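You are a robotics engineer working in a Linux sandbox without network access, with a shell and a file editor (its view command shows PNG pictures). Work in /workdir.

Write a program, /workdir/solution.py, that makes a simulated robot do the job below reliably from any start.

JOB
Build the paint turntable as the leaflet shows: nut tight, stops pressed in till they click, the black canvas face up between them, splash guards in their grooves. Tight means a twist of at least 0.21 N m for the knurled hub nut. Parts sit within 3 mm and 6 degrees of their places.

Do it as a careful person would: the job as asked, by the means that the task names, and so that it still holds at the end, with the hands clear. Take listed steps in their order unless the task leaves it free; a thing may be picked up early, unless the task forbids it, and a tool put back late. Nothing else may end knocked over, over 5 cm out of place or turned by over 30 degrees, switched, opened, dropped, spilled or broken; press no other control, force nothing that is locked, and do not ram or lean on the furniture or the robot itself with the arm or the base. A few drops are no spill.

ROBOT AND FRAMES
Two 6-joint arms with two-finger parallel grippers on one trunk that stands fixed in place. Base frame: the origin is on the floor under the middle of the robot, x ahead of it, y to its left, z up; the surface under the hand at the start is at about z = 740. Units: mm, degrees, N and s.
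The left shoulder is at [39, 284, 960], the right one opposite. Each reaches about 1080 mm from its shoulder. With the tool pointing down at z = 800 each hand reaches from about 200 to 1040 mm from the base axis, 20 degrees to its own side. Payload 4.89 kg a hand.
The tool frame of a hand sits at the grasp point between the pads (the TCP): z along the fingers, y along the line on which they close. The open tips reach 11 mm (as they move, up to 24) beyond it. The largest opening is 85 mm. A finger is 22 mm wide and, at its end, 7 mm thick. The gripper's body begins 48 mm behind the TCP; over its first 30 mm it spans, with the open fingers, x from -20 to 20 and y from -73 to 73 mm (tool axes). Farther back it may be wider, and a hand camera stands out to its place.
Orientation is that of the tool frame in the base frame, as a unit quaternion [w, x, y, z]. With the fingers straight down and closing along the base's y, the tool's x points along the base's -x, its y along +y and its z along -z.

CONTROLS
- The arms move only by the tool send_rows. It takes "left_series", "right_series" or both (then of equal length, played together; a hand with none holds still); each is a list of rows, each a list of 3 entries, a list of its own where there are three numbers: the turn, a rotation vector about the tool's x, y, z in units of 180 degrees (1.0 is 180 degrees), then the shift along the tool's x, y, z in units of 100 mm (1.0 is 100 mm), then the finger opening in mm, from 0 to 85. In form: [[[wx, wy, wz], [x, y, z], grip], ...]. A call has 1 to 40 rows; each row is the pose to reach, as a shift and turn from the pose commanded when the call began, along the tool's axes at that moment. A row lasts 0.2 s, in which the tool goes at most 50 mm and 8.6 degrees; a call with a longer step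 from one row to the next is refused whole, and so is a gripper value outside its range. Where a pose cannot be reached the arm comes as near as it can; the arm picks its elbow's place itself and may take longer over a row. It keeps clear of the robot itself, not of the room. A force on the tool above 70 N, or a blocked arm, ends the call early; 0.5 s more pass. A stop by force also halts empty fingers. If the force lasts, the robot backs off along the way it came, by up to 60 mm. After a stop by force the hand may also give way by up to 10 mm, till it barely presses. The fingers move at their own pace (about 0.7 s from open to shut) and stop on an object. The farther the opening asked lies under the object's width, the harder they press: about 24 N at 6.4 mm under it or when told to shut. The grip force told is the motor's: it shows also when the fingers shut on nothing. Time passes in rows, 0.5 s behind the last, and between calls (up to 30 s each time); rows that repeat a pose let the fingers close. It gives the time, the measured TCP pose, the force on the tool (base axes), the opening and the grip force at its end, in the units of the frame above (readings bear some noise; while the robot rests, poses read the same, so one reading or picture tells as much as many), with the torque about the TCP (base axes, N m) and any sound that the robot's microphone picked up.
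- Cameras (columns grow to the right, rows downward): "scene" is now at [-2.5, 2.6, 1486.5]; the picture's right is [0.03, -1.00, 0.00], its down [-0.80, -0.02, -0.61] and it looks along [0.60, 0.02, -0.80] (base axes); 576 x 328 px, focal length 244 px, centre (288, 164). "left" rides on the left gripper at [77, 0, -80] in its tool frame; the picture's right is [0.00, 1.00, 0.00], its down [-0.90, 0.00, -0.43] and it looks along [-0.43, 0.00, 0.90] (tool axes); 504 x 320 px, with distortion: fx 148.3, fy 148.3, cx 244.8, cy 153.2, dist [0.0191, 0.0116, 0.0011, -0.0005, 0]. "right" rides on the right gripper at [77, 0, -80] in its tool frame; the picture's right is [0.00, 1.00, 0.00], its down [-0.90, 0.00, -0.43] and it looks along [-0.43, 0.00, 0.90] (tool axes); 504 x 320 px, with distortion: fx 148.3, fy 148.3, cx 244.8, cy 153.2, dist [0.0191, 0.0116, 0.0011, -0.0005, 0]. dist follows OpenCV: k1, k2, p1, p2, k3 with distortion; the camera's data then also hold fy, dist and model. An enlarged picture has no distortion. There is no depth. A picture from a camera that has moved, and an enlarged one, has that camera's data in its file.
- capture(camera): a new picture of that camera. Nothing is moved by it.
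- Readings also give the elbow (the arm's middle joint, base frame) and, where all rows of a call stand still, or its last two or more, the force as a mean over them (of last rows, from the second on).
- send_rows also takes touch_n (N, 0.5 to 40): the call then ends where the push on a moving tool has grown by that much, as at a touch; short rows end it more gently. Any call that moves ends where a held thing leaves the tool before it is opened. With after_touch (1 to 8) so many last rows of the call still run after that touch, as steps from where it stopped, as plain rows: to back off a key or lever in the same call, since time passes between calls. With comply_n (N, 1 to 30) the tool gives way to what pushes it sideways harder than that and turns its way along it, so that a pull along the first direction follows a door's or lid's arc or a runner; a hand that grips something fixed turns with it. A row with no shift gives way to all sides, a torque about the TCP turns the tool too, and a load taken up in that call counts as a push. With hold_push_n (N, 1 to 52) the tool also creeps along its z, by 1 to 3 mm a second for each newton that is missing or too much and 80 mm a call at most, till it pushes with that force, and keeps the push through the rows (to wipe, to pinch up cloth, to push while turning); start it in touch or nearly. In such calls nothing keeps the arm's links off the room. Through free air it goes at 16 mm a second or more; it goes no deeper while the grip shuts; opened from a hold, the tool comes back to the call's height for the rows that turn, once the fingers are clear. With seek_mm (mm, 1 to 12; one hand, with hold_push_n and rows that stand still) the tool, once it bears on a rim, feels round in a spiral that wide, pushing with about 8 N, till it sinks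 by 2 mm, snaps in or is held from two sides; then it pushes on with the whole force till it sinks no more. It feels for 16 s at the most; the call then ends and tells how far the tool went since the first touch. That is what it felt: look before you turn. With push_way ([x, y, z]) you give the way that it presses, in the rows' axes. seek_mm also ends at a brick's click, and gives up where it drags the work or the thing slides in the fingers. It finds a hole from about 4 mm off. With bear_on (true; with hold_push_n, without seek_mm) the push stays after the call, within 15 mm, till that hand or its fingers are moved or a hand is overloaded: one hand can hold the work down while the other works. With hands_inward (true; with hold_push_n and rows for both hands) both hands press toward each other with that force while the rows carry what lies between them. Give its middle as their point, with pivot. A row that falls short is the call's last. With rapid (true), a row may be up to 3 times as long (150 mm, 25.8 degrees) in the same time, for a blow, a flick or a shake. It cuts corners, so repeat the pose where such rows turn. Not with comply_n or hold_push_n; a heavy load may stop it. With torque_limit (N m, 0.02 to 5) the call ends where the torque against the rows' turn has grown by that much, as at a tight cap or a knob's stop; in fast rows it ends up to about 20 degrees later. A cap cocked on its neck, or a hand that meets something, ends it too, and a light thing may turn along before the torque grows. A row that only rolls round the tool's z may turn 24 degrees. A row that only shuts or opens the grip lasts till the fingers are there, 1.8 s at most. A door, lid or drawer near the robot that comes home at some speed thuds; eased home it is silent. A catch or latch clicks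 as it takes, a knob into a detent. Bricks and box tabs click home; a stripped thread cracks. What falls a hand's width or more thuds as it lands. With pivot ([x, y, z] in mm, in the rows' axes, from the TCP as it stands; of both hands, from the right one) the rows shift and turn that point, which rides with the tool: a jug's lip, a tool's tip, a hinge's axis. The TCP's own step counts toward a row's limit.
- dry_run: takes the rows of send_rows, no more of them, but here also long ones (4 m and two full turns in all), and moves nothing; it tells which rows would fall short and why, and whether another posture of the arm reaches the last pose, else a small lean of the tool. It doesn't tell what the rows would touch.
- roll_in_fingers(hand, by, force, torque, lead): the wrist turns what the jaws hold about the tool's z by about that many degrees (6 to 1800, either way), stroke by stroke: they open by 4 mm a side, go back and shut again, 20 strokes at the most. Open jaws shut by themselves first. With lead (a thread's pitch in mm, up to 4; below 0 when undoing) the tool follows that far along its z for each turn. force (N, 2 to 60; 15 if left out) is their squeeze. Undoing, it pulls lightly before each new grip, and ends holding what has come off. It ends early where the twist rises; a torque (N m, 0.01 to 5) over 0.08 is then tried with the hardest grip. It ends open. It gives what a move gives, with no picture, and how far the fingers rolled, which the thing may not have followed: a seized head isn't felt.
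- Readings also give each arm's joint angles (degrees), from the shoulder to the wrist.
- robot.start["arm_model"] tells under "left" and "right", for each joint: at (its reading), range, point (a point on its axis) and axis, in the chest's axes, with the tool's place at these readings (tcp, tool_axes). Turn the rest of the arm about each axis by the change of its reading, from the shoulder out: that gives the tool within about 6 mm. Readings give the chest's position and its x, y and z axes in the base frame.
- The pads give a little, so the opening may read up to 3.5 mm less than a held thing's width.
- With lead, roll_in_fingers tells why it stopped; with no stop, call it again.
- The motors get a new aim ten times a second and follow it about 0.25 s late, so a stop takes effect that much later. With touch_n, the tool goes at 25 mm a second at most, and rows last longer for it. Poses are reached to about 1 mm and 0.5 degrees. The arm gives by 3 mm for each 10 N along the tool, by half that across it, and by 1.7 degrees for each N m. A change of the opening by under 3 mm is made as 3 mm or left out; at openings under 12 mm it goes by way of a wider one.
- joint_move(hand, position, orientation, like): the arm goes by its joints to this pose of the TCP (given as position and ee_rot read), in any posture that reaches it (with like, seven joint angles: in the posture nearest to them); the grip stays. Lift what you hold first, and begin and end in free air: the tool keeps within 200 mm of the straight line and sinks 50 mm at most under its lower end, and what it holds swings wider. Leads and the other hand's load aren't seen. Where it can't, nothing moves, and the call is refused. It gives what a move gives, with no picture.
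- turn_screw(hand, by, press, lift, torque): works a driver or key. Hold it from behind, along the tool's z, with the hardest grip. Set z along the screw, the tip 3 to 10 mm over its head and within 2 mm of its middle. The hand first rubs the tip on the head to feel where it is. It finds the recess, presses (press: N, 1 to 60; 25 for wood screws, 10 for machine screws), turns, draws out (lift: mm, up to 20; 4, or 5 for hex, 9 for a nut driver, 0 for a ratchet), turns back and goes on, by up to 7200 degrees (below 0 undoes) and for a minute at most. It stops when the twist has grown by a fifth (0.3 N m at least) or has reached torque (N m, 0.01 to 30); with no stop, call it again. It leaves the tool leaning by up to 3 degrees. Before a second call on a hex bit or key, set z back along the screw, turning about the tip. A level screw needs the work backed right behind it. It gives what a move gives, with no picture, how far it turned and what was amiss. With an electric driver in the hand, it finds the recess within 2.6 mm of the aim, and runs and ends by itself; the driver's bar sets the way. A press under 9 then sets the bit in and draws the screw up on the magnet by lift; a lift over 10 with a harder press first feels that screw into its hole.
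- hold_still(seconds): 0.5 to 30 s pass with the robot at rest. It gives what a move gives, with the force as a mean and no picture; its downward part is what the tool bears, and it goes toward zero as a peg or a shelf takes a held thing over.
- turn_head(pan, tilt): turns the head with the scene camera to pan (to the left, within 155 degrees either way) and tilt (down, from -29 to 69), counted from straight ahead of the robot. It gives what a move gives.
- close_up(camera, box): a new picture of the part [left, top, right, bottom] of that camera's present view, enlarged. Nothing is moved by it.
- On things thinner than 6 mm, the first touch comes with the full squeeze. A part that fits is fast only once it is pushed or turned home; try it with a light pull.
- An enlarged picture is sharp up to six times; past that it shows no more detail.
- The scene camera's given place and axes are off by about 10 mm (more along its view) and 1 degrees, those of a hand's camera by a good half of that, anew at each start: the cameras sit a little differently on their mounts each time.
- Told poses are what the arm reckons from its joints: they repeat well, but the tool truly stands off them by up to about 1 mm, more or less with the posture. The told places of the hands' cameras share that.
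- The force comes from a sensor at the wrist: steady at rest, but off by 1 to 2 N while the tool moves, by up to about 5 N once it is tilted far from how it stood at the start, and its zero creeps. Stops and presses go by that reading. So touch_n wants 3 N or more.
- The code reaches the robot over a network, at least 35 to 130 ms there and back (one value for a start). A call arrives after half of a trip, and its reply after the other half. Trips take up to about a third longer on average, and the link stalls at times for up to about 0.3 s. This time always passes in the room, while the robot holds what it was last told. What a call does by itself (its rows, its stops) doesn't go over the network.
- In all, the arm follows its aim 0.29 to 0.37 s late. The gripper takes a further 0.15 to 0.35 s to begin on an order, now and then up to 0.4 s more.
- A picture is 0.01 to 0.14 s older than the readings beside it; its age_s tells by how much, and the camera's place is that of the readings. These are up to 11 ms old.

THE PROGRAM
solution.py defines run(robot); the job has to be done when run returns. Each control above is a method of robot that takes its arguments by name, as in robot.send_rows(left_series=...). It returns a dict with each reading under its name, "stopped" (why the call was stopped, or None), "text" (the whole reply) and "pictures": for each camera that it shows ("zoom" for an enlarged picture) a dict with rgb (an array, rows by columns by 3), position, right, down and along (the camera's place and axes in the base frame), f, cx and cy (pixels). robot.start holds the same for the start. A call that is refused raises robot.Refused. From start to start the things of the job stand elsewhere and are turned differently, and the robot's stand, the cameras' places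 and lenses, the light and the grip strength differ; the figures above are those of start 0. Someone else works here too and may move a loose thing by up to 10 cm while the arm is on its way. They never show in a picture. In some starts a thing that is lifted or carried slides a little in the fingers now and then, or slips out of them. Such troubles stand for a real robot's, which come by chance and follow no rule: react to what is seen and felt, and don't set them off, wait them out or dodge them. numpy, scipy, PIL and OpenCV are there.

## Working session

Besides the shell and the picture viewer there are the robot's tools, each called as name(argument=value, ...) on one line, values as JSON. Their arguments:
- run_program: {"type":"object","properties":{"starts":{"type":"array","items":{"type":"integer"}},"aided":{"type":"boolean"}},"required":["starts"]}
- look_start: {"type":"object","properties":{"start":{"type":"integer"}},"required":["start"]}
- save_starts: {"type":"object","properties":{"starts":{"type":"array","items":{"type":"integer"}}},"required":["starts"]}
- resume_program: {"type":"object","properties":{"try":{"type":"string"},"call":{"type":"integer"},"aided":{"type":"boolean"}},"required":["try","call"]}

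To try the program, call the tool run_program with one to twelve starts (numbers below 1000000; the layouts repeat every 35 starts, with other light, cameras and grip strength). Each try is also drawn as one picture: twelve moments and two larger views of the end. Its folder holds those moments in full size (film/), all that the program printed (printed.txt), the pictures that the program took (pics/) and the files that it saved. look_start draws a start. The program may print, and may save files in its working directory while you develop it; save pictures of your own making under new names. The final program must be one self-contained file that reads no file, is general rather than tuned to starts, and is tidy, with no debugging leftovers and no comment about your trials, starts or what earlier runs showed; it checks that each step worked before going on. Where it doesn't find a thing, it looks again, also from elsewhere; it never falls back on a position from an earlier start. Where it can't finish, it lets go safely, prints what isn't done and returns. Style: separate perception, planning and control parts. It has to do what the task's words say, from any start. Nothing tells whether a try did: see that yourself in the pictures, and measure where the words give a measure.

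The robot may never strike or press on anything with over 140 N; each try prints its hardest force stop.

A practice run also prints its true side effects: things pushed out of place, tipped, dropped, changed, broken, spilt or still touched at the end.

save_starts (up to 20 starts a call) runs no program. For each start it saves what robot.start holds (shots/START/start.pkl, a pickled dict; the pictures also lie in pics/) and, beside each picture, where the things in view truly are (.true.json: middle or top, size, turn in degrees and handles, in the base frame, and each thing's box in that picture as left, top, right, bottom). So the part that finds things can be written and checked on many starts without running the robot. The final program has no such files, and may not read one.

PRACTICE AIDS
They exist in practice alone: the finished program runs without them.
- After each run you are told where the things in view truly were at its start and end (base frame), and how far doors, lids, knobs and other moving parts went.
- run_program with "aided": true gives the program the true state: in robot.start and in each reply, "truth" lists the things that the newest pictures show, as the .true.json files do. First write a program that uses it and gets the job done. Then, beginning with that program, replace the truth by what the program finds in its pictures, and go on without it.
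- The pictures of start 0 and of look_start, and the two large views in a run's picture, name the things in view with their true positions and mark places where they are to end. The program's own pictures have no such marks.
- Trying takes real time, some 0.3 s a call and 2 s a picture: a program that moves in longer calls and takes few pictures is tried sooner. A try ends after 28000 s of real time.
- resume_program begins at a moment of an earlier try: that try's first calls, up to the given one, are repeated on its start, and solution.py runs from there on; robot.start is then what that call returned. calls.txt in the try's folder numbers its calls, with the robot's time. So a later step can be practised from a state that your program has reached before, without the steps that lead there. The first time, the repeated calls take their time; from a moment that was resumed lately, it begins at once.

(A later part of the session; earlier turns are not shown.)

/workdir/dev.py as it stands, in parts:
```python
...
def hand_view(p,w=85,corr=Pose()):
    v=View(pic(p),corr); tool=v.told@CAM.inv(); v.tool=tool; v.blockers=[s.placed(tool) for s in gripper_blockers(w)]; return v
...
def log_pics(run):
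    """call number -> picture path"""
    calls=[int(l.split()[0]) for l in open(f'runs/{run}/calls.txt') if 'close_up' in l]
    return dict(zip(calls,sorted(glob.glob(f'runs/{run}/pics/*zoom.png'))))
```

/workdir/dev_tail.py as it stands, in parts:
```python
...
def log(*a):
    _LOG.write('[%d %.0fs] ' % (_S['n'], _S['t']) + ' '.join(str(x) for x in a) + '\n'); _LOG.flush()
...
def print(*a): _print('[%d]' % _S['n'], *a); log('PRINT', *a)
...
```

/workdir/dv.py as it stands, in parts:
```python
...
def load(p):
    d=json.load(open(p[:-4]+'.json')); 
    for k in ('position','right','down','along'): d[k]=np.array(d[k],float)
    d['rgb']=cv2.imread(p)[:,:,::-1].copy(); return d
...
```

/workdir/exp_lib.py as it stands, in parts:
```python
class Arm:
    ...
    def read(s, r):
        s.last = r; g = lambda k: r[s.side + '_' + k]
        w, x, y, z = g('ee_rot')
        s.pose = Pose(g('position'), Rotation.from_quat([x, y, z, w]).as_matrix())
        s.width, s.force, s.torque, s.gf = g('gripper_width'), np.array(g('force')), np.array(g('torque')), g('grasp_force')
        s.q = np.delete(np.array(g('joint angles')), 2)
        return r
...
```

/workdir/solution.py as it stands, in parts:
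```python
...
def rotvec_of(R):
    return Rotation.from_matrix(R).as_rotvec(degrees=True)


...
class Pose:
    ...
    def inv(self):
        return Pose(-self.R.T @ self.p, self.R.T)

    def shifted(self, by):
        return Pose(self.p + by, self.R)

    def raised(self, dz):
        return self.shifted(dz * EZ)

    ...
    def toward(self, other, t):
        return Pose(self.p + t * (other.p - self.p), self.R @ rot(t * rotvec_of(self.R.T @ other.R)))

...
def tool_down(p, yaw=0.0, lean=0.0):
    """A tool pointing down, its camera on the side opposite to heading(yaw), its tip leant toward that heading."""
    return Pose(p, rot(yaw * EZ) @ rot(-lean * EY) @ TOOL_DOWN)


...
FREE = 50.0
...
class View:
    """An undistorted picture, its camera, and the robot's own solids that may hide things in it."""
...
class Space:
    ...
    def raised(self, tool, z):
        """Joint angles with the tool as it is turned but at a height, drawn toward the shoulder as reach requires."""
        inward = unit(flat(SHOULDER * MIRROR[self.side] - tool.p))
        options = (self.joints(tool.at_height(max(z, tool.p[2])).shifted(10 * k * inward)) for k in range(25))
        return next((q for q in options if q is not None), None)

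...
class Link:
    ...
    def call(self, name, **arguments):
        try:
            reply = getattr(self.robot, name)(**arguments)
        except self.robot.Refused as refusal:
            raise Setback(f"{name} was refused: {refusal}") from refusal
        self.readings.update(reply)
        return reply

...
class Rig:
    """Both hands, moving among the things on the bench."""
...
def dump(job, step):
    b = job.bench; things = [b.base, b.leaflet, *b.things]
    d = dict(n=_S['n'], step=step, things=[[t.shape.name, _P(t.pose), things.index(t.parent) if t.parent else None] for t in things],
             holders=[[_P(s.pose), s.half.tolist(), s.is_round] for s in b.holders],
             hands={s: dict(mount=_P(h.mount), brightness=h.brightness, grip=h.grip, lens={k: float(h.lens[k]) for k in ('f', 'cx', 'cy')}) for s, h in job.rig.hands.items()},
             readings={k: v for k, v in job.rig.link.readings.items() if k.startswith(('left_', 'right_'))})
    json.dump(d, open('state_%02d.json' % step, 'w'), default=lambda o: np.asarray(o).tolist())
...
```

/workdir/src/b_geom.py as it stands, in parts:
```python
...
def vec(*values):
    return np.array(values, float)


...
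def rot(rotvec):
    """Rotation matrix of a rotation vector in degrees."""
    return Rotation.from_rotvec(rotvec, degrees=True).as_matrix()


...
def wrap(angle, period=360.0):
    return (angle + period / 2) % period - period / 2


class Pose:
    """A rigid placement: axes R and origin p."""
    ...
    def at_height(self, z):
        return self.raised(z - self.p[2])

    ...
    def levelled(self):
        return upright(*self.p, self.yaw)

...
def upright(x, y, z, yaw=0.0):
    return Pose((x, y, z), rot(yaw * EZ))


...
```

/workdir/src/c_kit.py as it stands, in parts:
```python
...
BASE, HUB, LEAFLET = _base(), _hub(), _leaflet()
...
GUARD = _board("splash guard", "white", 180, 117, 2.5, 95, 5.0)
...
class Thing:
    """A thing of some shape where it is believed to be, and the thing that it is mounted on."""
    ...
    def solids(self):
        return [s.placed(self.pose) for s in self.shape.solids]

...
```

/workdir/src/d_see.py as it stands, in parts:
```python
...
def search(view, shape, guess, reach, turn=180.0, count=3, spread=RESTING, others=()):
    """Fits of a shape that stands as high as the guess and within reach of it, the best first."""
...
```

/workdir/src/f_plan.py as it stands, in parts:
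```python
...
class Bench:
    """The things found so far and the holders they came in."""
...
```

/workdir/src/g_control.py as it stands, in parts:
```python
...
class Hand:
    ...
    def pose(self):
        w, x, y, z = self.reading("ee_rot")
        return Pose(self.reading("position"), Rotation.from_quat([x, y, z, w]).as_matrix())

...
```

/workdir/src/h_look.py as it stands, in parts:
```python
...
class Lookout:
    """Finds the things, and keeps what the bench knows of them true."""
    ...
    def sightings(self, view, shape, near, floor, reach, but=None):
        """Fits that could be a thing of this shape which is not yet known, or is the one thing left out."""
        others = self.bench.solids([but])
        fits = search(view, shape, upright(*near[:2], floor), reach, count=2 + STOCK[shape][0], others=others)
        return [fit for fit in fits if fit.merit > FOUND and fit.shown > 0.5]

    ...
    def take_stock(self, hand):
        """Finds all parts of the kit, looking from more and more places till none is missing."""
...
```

View /workdir/v/a.png

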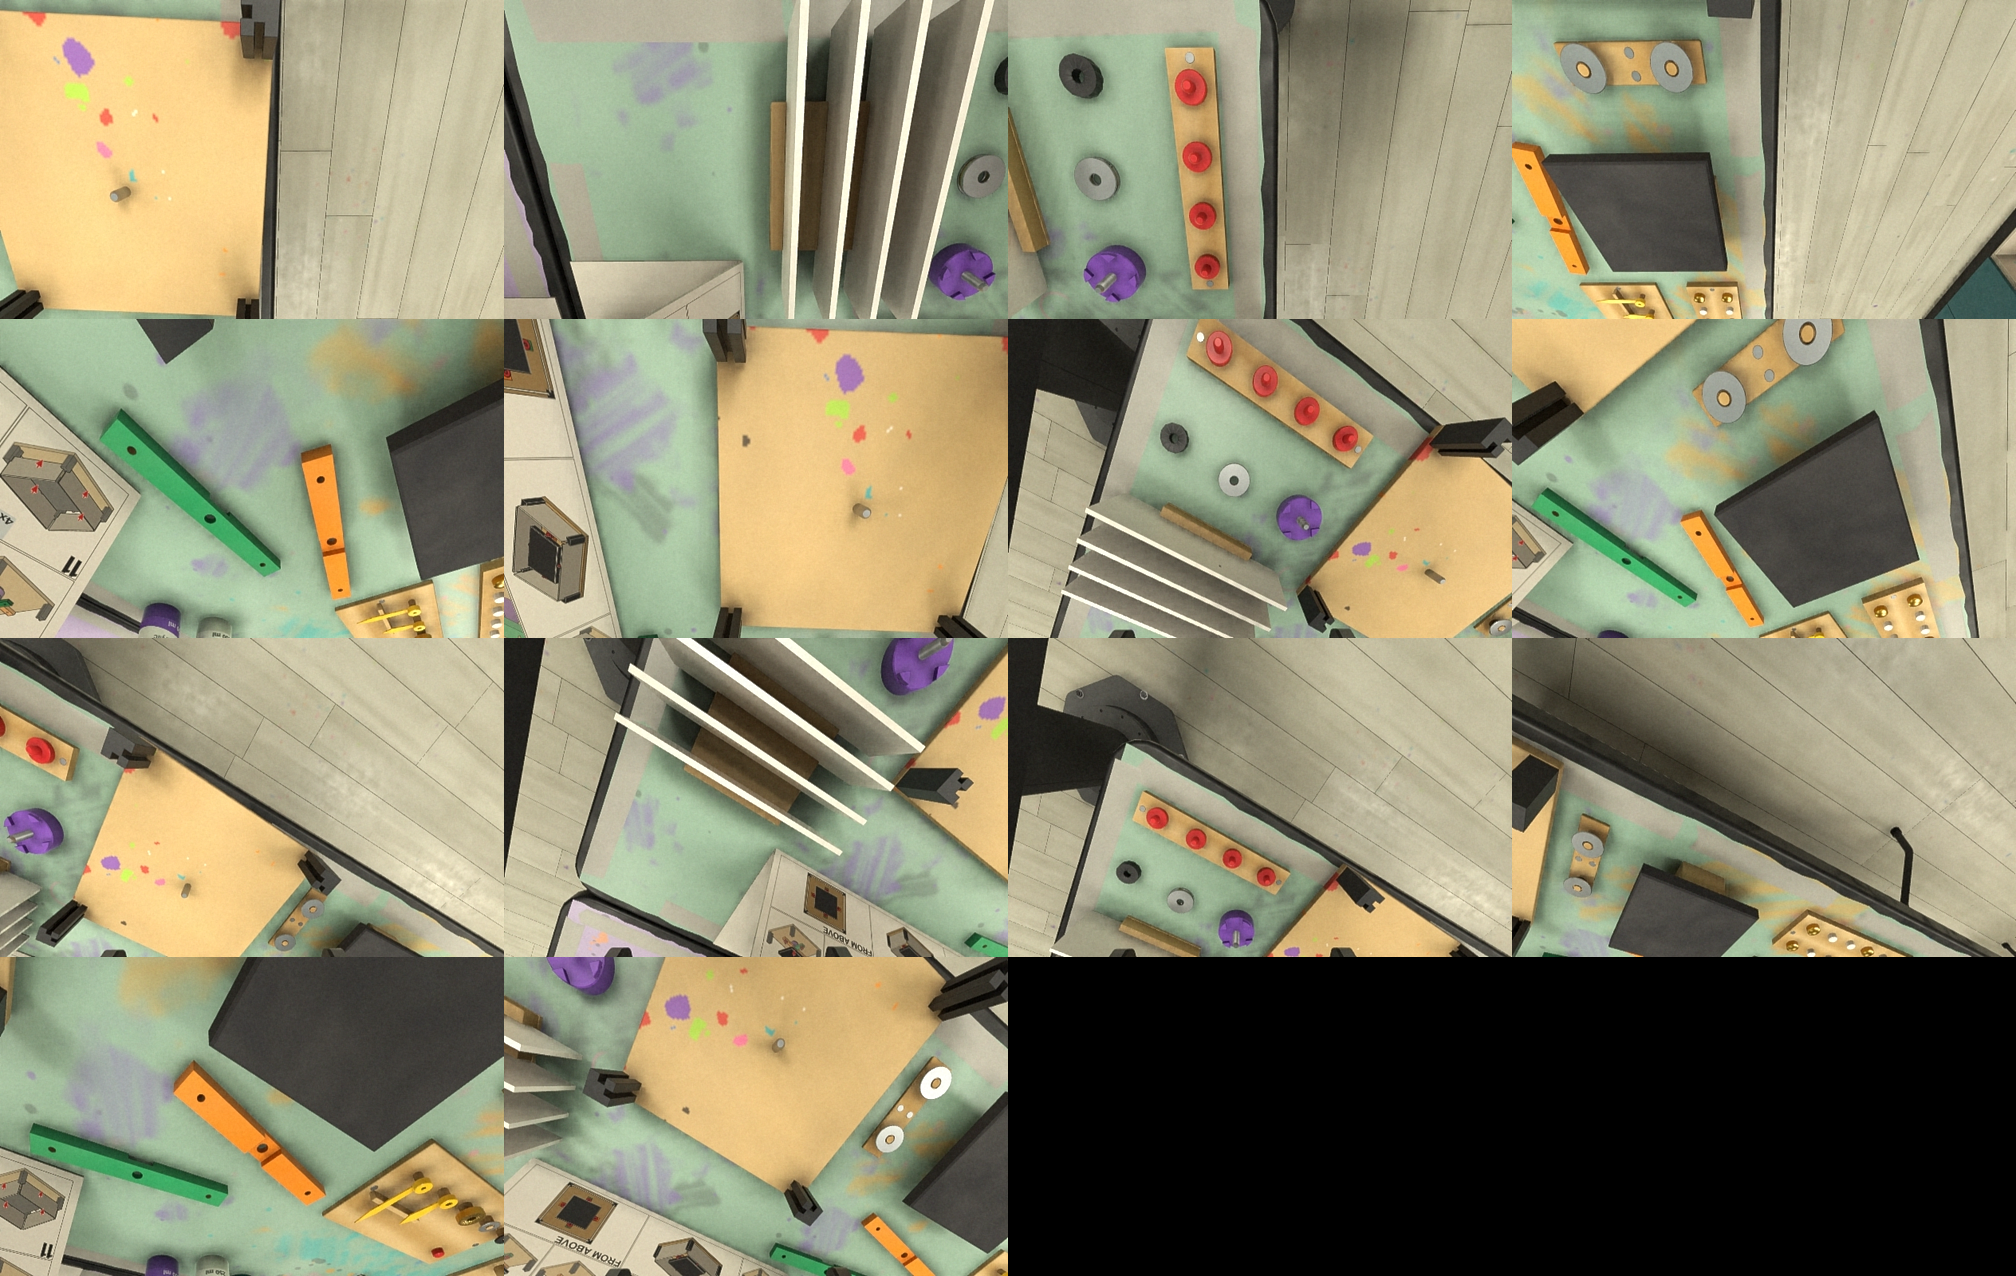

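```bash
cd /workdir && head -3 runs/023_start0/log.txt | cut -c1-150; cat > t17.py <<'E'
exec(open('dev.py').read())
import re
def logged_mount(run,side):
    l=[l for l in open(f'runs/{run}/log.txt') if f'cal {side}' in l][0]; a=re.findall(r'\[([-\d\. ]+)\]',l)
    return Pose(np.array(a[0].split(),float),rot(np.array(a[1].split(),float)))
if __name__=='__main__':
  for run,calls in (('023_start0',(34,41,51,57)),('023_start10',(33,41,45,51)),('023_start1',(33,))):
    P=log_pics(run); ims=[]
    for c in P:
        if c<32 or c>66 or (run!='023_start0' and c>51): continue
        v=hand_view(P[c],85,logged_mount(run,'left')); v.blockers=[]
        F=search(v,GUARD,upright(418,-150,746),340,count=6)
        if any(f.merit>.4 for f in F): print(run,c,v.camera.p,v.brightness,[(f.pose.p[:2].round().tolist(),round(wrap(f.pose.yaw,180),1),round(f.support,2),round(f.colour,2),round(float(f.shown),2)) for f in F if f.support>.3])
E
python3 t17.py
```

```text
[0 0s] === STEP 0 find the kit cpu 1 pics 0
[17 37s] cal left [ 3.86 -3.71  4.15] [-0.57 -0.44  0.4 ]  | err [ 0.3 -1.5  0.5] yaw 0.2 truetilt 0
[31 74s] cal right [-1.87 -4.6  -3.56] [0.53 0.62 0.31]  | err [0.8 0.  0.5] yaw 0.3 truetilt 0
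023_start0 34 [ 370.15  -24.33 1081.76] 0.6812766194343567 [([410.0, -104.0], 0.1, 0.85, 0.99, 0.8), ([410.0, -139.0], 0.1, 0.67, 1.0, 0.8), ([410.0, -139.0], 0.1, 0.67, 1.0, 0.8), ([426.0, -174.0], 0.1, 0.59, 1.0, 0.79)]
023_start0 41 [ 369.03 -235.44 1079.86] 0.6865665316581726 [([410.0, -209.0], -0.0, 0.9, 1.0, 0.8), ([410.0, -174.0], -0.1, 0.84, 1.0, 0.8), ([410.0, -139.0], -0.0, 0.81, 1.0, 0.8), ([410.0, -139.0], -0.0, 0.8, 1.0, 0.8), ([305.0, -213.0], 2.6, 0.4, 0.92, 0.54)]
023_start0 51 [ 397.04   15.9  1082.95] 0.722840428352356 [([410.0, -104.0], 0.1, 0.83, 0.95, 1.0), ([410.0, -104.0], 0.1, 0.83, 0.95, 1.0), ([410.0, -104.0], 0.1, 0.82, 0.95, 1.0), ([367.0, -174.0], 0.1, 0.5, 0.87, 0.95), ([303.0, 46.0], -89.0, 0.33, 0.52, 0.58)]
023_start0 57 [ 397.53 -192.61 1081.95] 0.7240263223648071 [([410.0, -209.0], 0.0, 0.9, 1.0, 1.0), ([410.0, -209.0], 0.0, 0.9, 1.0, 1.0), ([410.0, -209.0], 0.0, 0.9, 1.0, 1.0), ([410.0, -174.0], 0.0, 0.9, 1.0, 1.0), ([351.0, -399.0], 0.2, 0.33, 0.52, 0.88)]
023_start10 34 [ 362.44 -147.6  1082.44] 0.6819506287574768 [([411.0, -258.0], 0.0, 0.95, 1.0, 0.85), ([402.0, -153.0], 0.0, 0.94, 0.98, 0.79), ([411.0, -188.0], -0.0, 0.75, 0.98, 0.85), ([411.0, -223.0], 0.0, 0.75, 0.99, 0.85), ([302.0, -258.0], -0.0, 0.75, 1.0, 0.55)]
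023_start10 41 [ 370.11 -381.46 1085.24] 0.6459576487541199 [([411.0, -257.0], -0.1, 0.82, 0.99, 0.94), ([411.0, -257.0], -0.1, 0.81, 0.99, 0.94), ([411.0, -257.0], -0.1, 0.81, 0.99, 0.94), ([411.0, -154.0], -0.2, 0.78, 0.99, 0.75), ([299.0, -334.0], -89.8, 0.34, 0.59, 0.93), ([464.0, -460.0], -0.4, 0.36, 0.47, 1.0)]
023_start10 43 [ 360.83   22.62 1082.34] 0.6841860413551331 [([446.0, -153.0], -0.4, 0.49, 0.99, 0.53), ([411.0, 71.0], 0.7, 0.36, 0.66, 0.85)]
023_start10 51 [ 388.15 -105.83 1082.54] 0.6681103706359863 [([411.0, -188.0], -0.0, 0.81, 0.96, 1.0), ([411.0, -188.0], -0.0, 0.81, 0.96, 1.0), ([411.0, -188.0], -0.0, 0.81, 0.96, 1.0), ([411.0, -188.0], -0.0, 0.81, 0.96, 1.0)]
023_start1 33 [ 360.18 -182.94 1093.03] 0.7509605288505554 [([410.0, -187.0], 0.4, 0.92, 0.99, 0.85), ([410.0, -187.0], 0.4, 0.92, 0.99, 0.85), ([410.0, -187.0], 0.4, 0.92, 0.99, 0.85), ([410.0, -187.0], 0.4, 0.9, 0.98, 0.85)]
023_start1 40 [ 305.13 -333.47 1078.91] 0.7193330526351929 [([409.0, -257.0], 0.2, 0.84, 1.0, 0.82), ([409.0, -257.0], 0.2, 0.84, 1.0, 0.82), ([410.0, -268.0], 5.8, 0.31, 0.5, 0.92), ([327.0, -473.0], 1.5, 0.36, 0.36, 1.0)]
023_start1 42 [ 359.95  -12.54 1095.54] 0.6806047558784485 [([411.0, -153.0], 0.5, 0.77, 1.0, 0.85), ([411.0, -153.0], 0.5, 0.77, 1.0, 0.85)]
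023_start1 48 [ 385.8  -143.33 1095.63] 0.7908595204353333 [([410.0, -258.0], 0.5, 0.89, 0.99, 1.0), ([410.0, -223.0], 0.4, 0.8, 0.97, 1.0), ([410.0, -223.0], 0.4, 0.79, 0.98, 1.0), ([410.0, -188.0], 0.4, 0.78, 0.99, 1.0), ([417.0, -258.0], 0.5, 0.68, 0.98, 1.0)]
```

```bash
cd /workdir && cat > t18.py <<'E'
exec(open('t17.py').read().split("\nif __name__")[0]); exec(''.join(open('src/'+f).read() for f in sorted(os.listdir('src')) if f[0] in 'ghij'))
run='023_start0'; P=log_pics(run); m=logged_mount(run,'left')
v=hand_view(P[19],85,m); b=Bench(); b.base=Thing(BASE,upright(713,11,740,-3))
F=search(v,LEAFLET,upright(707,-256,740),60,6,3,vec(FREE,FREE,2,.7,.7,FREE),b.base.solids()); print([(f.pose.p,f.pose.yaw,f.merit) for f in F])
b.leaflet=Thing(LEAFLET,F[0].pose.levelled().at_height(740))
L=Lookout.__new__(Lookout); L.bench=b
def views(hand):
    spots = [(-295, -40), (300, -40), (0, 120), (-295, -250), (-295, 130), (300, 130), (300, -200), (0, -100)]*2
    for c,s in zip([c for c in P if c>32],spots):
        v=hand_view(P[c],85,m); v.brightness=.7; yield v,b.base.pose.p+vec(*s,0)
        print(c,[(t.shape.name[:5],*t.pose.p[:2].round().tolist()) for t in b.things if t.shape is GUARD],len(b.things))
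L.bench_views=views
try: L.take_stock(None)
except Missing as e: print(e)
E
python3 t18.py
```

```text
[(array([ 705.17, -256.51,  740.08]), 0.0167667832054639, 0.971771860610786)]
34 [] 0
37 [] 0
39 [('splas', 410.0, -104.0), ('splas', 410.0, -139.0)] 14
```

```bash
cd /workdir && cat > t19.py <<'E'
src=open('t18.py').read().split('\n',1)[1]
exec(open('t17.py').read().split("\nif __name__")[0]); exec(open('runs/023_start0/solution.py').read().split('\nRESUME')[0])
exec(src.replace('P[19]','P[19]'))
for c in (9,19):
    v=View(pic(P[c]),m if c>9 else Pose()); F=search(v,LEAFLET,upright(713,-250,740),200,15,4,vec(FREE,FREE,15,1.5,1.5,FREE),b.base.solids()); print([(f.pose.p,round(f.pose.yaw,1),round(f.merit,2)) for f in F])
print(open('runs/023_start0/calls.txt').read()[:700].replace('\n',' | '))
E
python3 t19.py
```

```text
[(array([ 705.17, -256.51,  740.08]), 0.0167667832054639, 0.971771860610786)]
34 [] 0
37 [] 0
39 [('splas', 410.0, -104.0), ('splas', 410.0, -139.0)] 14
[(array([ 726.72, -261.37,  739.8 ]), 1.1, 0.81), (array([ 623.07, -133.08,  740.28]), -2.1, 0.76), (array([ 879.91, -258.55,  739.55]), 1.3, 0.75), (array([ 796.27, -124.49,  739.9 ]), 6.4, 0.46)]
[(array([ 705.16, -256.45,  740.16]), 0.0, 0.97), (array([ 846.82, -257.8 ,  738.38]), 0.0, 0.62), (array([ 524.62, -257.32,  739.49]), -0.1, 0.6), (array([ 645.95, -400.22,  736.05]), -0.4, 0.44)]
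1 1.6 s send_rows | 2 4.7 s send_rows | 3 6.5 s send_rows | 4 9.8 s send_rows | 5 11.0 s turn_head | 6 11.0 s capture | 7 11.2 s close_up | 8 19.2 s send_rows | 9 19.3 s close_up | 10 24.6 s send_rows | 11 24.7 s close_up | 12 27.9 s send_rows | 13 27.9 s close_up | 14 32.3 s send_rows | 15 32.4 s close_up | 16 36.8 s send_rows | 17 36.9 s close_up | 18 44.4 s send_rows | 19 44.4 s close_up | 20 50.7 s send_rows | 21 57.6 s send_rows | 22 58.6 s send_rows | 23 58.6 s close_up | 24 61.5 s send_rows | 25 61.5 s close_up | 26 64.6 s send_rows | 27 64.6 s close_up | 28 69.1 s send_rows | 29 69.1 s close_up | 30 73.5 s send_rows | 31 73.6 s close_up | 32 80.4 s send_rows | 33 85.7 s send_rows | 34 85.8 s close_up | 35 98.2 s send_rows | 36 99.2 s send_rows | 37 99.2 
```

```bash
cd /workdir && sed -i 's/v.brightness=.7;/v.brightness=View(pic(P[11])).brightness;/' t18.py && echo "print(View(pic(P[11])).brightness)" >> t18.py && python3 t18.py | tail -5; for r in 1 8 10; do python3 -c "
import json; d=json.load(open('runs/023_start$r/state_01.json')); print([h['brightness'] for h in d['hands'].values()])"; done
```

```text
[(array([ 705.17, -256.51,  740.08]), 0.0167667832054639, 0.971771860610786)]
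34 [] 0
37 [] 0
39 [('splas', 410.0, -104.0), ('splas', 410.0, -139.0)] 14
0.7939169406890869
[0.8492644429206848, 0.7676665186882019]
[0.6363268494606018, 0.7147793769836426]
[0.7470205426216125, 0.6775583624839783]
```

```bash
cd /workdir && cat > t18.py <<'E'
exec(open('t17.py').read().split("\nif __name__")[0]); exec(''.join(open('src/'+f).read() for f in sorted(os.listdir('src')) if f[0] in 'ghij'))
run='023_start0'; P=log_pics(run); m=logged_mount(run,'left')
for dx,dy in ((.3,-.5),(1,1),(-1,.5),(2,-1)):
  b=Bench(); b.base=Thing(BASE,upright(713+dx,11+dy,740,-3)); b.leaflet=Thing(LEAFLET,upright(705,-256.5,740))
  L=Lookout.__new__(Lookout); L.bench=b
  for c,s in ((34,(-295,-40)),(41,(-295,-250)),(51,(-295,-40)),(57,(-295,-250))):
    v=hand_view(P[c],85,m); v.brightness=.794
    print(c,[(*f.pose.p[:2].round().tolist(),round(f.merit,2)) for f in L.sightings(v,GUARD,b.base.pose.p+vec(*s,0),746,340)])
    if c==34: b.things+=[Thing(GUARD,upright(410,-104,746)),Thing(GUARD,upright(410,-139,746))]
E
python3 t18.py
```

```text
34 [(410.0, -104.0, 0.85), (410.0, -139.0, 0.68), (410.0, -139.0, 0.67)]
41 [(410.0, -209.0, 0.9)]
51 [(410.0, -139.0, 0.99), (410.0, -104.0, 0.98), (410.0, -104.0, 0.98), (410.0, -174.0, 0.97)]
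57 [(410.0, -139.0, 0.94), (410.0, -209.0, 0.9), (410.0, -209.0, 0.9)]
34 [(410.0, -104.0, 0.84), (302.0, -105.0, 0.69), (410.0, -139.0, 0.68), (410.0, -139.0, 0.67)]
41 [(410.0, -209.0, 0.9), (376.0, -209.0, 0.74)]
51 [(410.0, -139.0, 0.99), (410.0, -104.0, 0.98), (410.0, -104.0, 0.98), (410.0, -174.0, 0.97)]
57 [(410.0, -139.0, 0.94), (410.0, -209.0, 0.9), (410.0, -209.0, 0.9), (469.0, -104.0, 0.7)]
34 [(410.0, -104.0, 0.84), (410.0, -139.0, 0.67), (410.0, -139.0, 0.67)]
41 [(410.0, -209.0, 0.9)]
51 [(410.0, -139.0, 0.99), (410.0, -104.0, 0.98), (410.0, -104.0, 0.98), (410.0, -174.0, 0.97)]
57 [(410.0, -139.0, 0.94), (410.0, -209.0, 0.9), (410.0, -209.0, 0.9)]
34 [(410.0, -104.0, 0.85), (410.0, -139.0, 0.67), (410.0, -139.0, 0.67)]
41 [(410.0, -209.0, 0.9)]
51 [(410.0, -139.0, 0.99), (410.0, -104.0, 0.98), (410.0, -104.0, 0.98), (366.0, -174.0, 0.61)]
57 [(410.0, -139.0, 0.94), (410.0, -209.0, 0.9), (410.0, -209.0, 0.9)]
```

```bash
cd /workdir && cat src/*.py > solution.py && cat >> solution.py <<'E'


def run(robot):
    import json, time
    rig=Rig(robot); h=rig.hands['left']; rng=np.random.default_rng(1); out=[]
    cmd=h.pose; t0=time.time()
    def move(target,n,**o):
        nonlocal cmd
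        rows=[[(rotvec_of(d.R)/180).tolist(),(d.p/100).tolist(),85.0] for d in (cmd.inv()@cmd.toward(target,(k+1)/n) for k in range(n))]
        r=rig.link.call('send_rows',left_series=rows,**o); cmd=target
        out.append([r['time_s'],n,len(o),*(h.pose.p-cmd.p),*rotvec_of(h.pose.R@cmd.R.T)])
    A=tool_down((600,150,1000),20)
    move(A,12)
    for k in range(5): move(A,1)
    for k in range(8): move(cmd.shifted(rng.normal(0,.4,3)),1)
    for k in range(4):
        move(A.raised(-30),15,touch_n=5); move(cmd,1); move(A,3); move(cmd,1)
    for k in range(4):
        move(A.shifted(vec(rng.normal(0,40),rng.normal(0,40),0)),6); move(cmd,3)
    json.dump(dict(t0=t0,t1=time.time(),out=out),open('out.json','w'))
E
```

```text
(no output)
```

run_program(starts=[0], aided=true)

```text
start 0: the program ran to its end; ended at 57 s after 38 calls; force stops 0; side effects: none; picture: runs/024_start0/film.png
truly, at the start (base frame, mm): turntable base middle [713.0, 12.0, 783.0], turned -93.0 degrees; wide washer middle [891.0, 71.0, 759.0], turned 180.0 degrees; wide washer middle [891.0, -1.0, 759.0], turned 180.0 degrees; thrust bearing middle [408.0, -18.0, 745.0], turned -27.0 degrees; turntable hub middle [505.0, -17.0, 768.0], turned -53.0 degrees; orange cross arm middle [1055.0, -126.0, 747.0], turned 167.0 degrees; green cross arm middle [961.0, -212.0, 747.0], turned -174.0 degrees; black primed canvas middle [1025.0, 20.0, 789.0], turned 180.0 degrees; splash guard middle [410.0, -103.0, 793.0], turned 180.0 degrees; splash guard middle [410.0, -138.0, 793.0], turned 180.0 degrees; splash guard middle [410.0, -173.0, 793.0], turned 180.0 degrees; splash guard middle [410.0, -208.0, 793.0], turned 180.0 degrees; knurled hub nut middle [324.0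, -12.0, 747.0], turned -167.0 degrees; canvas stop middle [496.0, 85.0, 761.0], turned 180.0 degrees; canvas stop middle [442.0, 85.0, 761.0], turned 180.0 degrees; canvas stop middle [388.0, 85.0, 761.0], turned 180.0 degrees
truly, at the end (base frame, mm): turntable base middle [713.0, 12.0, 783.0], turned -93.0 degrees; wide washer middle [891.0, 71.0, 759.0], turned 180.0 degrees; wide washer middle [891.0, -1.0, 759.0], turned 180.0 degrees; thrust bearing middle [408.0, -18.0, 745.0], turned -27.0 degrees; turntable hub middle [505.0, -17.0, 768.0], turned -53.0 degrees; orange cross arm middle [1055.0, -126.0, 747.0], turned 167.0 degrees; green cross arm middle [961.0, -212.0, 747.0], turned -174.0 degrees; black primed canvas middle [1025.0, 20.0, 789.0], turned 180.0 degrees; splash guard middle [410.0, -103.0, 793.0], turned 180.0 degrees; splash guard middle [410.0, -138.0, 793.0], turned 180.0 degrees; splash guard middle [410.0, -173.0, 793.0], turned 180.0 degrees; splash guard middle [410.0, -208.0, 793.0], turned 180.0 degrees; knurled hub nut middle [324.0, -12.0, 747.0], turned -167.0 degrees; canvas stop middle [496.0, 85.0, 761.0], turned 180.0 degrees; canvas stop middle [442.0, 85.0, 761.0], turned 180.0 degrees; canvas stop middle [388.0, 85.0, 761.0], turned 180.0 degrees
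```

run_program(starts=[1], aided=true)

```text
start 1: the program ran to its end; ended at 55 s after 38 calls; force stops 0; side effects: none; picture: runs/025_start1/film.png
truly, at the start (base frame, mm): turntable base middle [701.0, -146.0, 783.0], turned -92.0 degrees; wide washer middle [891.0, 21.0, 759.0], turned 180.0 degrees; thrust bearing middle [760.0, 56.0, 745.0], turned -37.0 degrees; turntable hub middle [501.0, -90.0, 768.0], turned -158.0 degrees; orange cross arm middle [1023.0, -172.0, 747.0], turned -145.0 degrees; green cross arm middle [1001.0, -271.0, 747.0], turned -1.0 degrees; black primed canvas middle [1025.0, -30.0, 789.0], turned -180.0 degrees; splash guard middle [410.0, -153.0, 793.0], turned -180.0 degrees; splash guard middle [410.0, -187.0, 793.0], turned -180.0 degrees; splash guard middle [410.0, -223.0, 793.0], turned -180.0 degrees; splash guard middle [410.0, -257.0, 793.0], turned -180.0 degrees; knurled hub nut middle [366.0, -88.0, 747.0], turned 147.0 degrees; canvas stop middle [496.0, 35.0, 761.0], turned -180.0 degrees; canvas stop middle [442.0, 35.0, 761.0], turned -180.0 degrees; canvas stop middle [388.0, 35.0, 761.0], turned -180.0 degrees; canvas stop middle [334.0, 35.0, 761.0], turned -180.0 degrees
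truly, at the end (base frame, mm): turntable base middle [701.0, -146.0, 783.0], turned -92.0 degrees; wide washer middle [891.0, 21.0, 759.0], turned 180.0 degrees; thrust bearing middle [760.0, 56.0, 745.0], turned -37.0 degrees; turntable hub middle [501.0, -90.0, 768.0], turned -158.0 degrees; orange cross arm middle [1023.0, -172.0, 747.0], turned -145.0 degrees; green cross arm middle [1001.0, -271.0, 747.0], turned -1.0 degrees; black primed canvas middle [1025.0, -30.0, 789.0], turned -180.0 degrees; splash guard middle [410.0, -153.0, 793.0], turned -180.0 degrees; splash guard middle [410.0, -187.0, 793.0], turned -180.0 degrees; splash guard middle [410.0, -223.0, 793.0], turned -180.0 degrees; splash guard middle [410.0, -257.0, 793.0], turned -180.0 degrees; knurled hub nut middle [366.0, -88.0, 747.0], turned 147.0 degrees; canvas stop middle [496.0, 35.0, 761.0], turned -180.0 degrees; canvas stop middle [442.0, 35.0, 761.0], turned -180.0 degrees; canvas stop middle [388.0, 35.0, 761.0], turned -180.0 degrees; canvas stop middle [334.0, 35.0, 761.0], turned -180.0 degrees
```

```bash
cd /workdir; python3 - <<'E'
import json,glob,numpy as np
np.set_printoptions(precision=2,suppress=True,linewidth=160)
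F=sorted(glob.glob('runs/02[45]*/out.json'))
for f in F:
    d=json.load(open(f)); print(f,d['t0']%1e4,d['t1']%1e4)
print(np.array(json.load(open(F[0]))['out']))
E
```

```text
runs/024_start0/out.json 5114.051866769791 5209.029469490051
runs/025_start1/out.json 5276.042551994324 5366.950889110565
[[ 3.1  12.    0.   -0.2   0.7   0.    0.09  0.13 -0.3 ]
 [ 4.1   1.    0.    0.    0.9   0.1   0.    0.   -0.3 ]
 [ 5.    1.    0.   -0.1   0.9   0.1   0.    0.   -0.3 ]
 [ 6.    1.    0.   -0.1   0.9   0.    0.    0.   -0.3 ]
 [ 6.9   1.    0.   -0.1   0.9   0.1   0.    0.   -0.3 ]
 [ 7.9   1.    0.   -0.1   0.9   0.1   0.    0.   -0.3 ]
 [ 8.8   1.    0.   -0.24  0.57 -0.03  0.    0.   -0.3 ]
 [ 9.8   1.    0.    0.28  0.21 -0.21  0.    0.   -0.3 ]
 [10.7   1.    0.   -0.5   0.68 -0.56  0.    0.   -0.3 ]
 [11.6   1.    0.   -0.62  0.67 -0.88  0.    0.   -0.3 ]
 [12.6   1.    0.   -0.33  0.73 -0.68  0.    0.   -0.3 ]
 [13.5   1.    0.   -0.56  0.81 -0.57  0.    0.   -0.3 ]
 [14.5   1.    0.   -0.25  0.92 -0.57  0.    0.   -0.3 ]
 [15.4   1.    0.   -0.14  0.4   0.13  0.    0.   -0.3 ]
 [19.2  15.    1.    0.    0.7  -0.4   0.    0.   -0.3 ]
 [20.1   1.    0.    0.    0.7  -0.4   0.    0.   -0.3 ]
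 [21.5   3.    0.   -0.4   0.8  -0.3   0.    0.   -0.3 ]
 [22.4   1.    0.   -0.3   0.8  -0.3   0.    0.   -0.3 ]
 [26.2  15.    1.   -0.1   0.9  -0.3   0.    0.   -0.3 ]
 [27.1   1.    0.   -0.1   0.9  -0.3   0.    0.   -0.3 ]
 [28.4   3.    0.   -0.2   0.9  -0.1   0.    0.   -0.3 ]
 [29.4   1.    0.   -0.1   0.8  -0.3   0.    0.   -0.3 ]
 [33.1  15.    1.    0.3   0.7   0.1   0.    0.   -0.3 ]
 [34.1   1.    0.    0.2   0.7   0.1   0.    0.   -0.3 ]
 [35.4   3.    0.    0.1   0.7   0.    0.    0.   -0.3 ]
 [36.4   1.    0.    0.1   0.7   0.    0.    0.   -0.3 ]
 [40.1  15.    1.    0.2   0.8   0.1   0.    0.   -0.3 ]
 [41.1   1.    0.    0.1   0.8   0.1   0.    0.   -0.3 ]
 [42.4   3.    0.    0.3   0.7   0.1   0.    0.   -0.3 ]
 [43.3   1.    0.    0.3   0.7   0.    0.    0.   -0.3 ]
 [45.3   6.    0.   -0.15  0.06 -0.2   0.11  0.02 -0.19]
 [46.6   3.    0.   -0.05  0.06 -0.2   0.    0.   -0.3 ]
 [48.6   6.    0.   -0.01  0.69 -0.1  -0.02  0.11 -0.3 ]
 [49.9   3.    0.   -0.11  0.69 -0.1   0.    0.   -0.3 ]
 [51.9   6.    0.   -0.45  0.11  0.2  -0.02  0.11 -0.3 ]
 [53.2   3.    0.   -0.45  0.01  0.2   0.    0.   -0.3 ]
 [55.2   6.    0.    0.19  0.58 -0.2   0.09  0.13 -0.3 ]
 [56.5   3.    0.    0.09  0.68 -0.1   0.    0.   -0.3 ]]
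```

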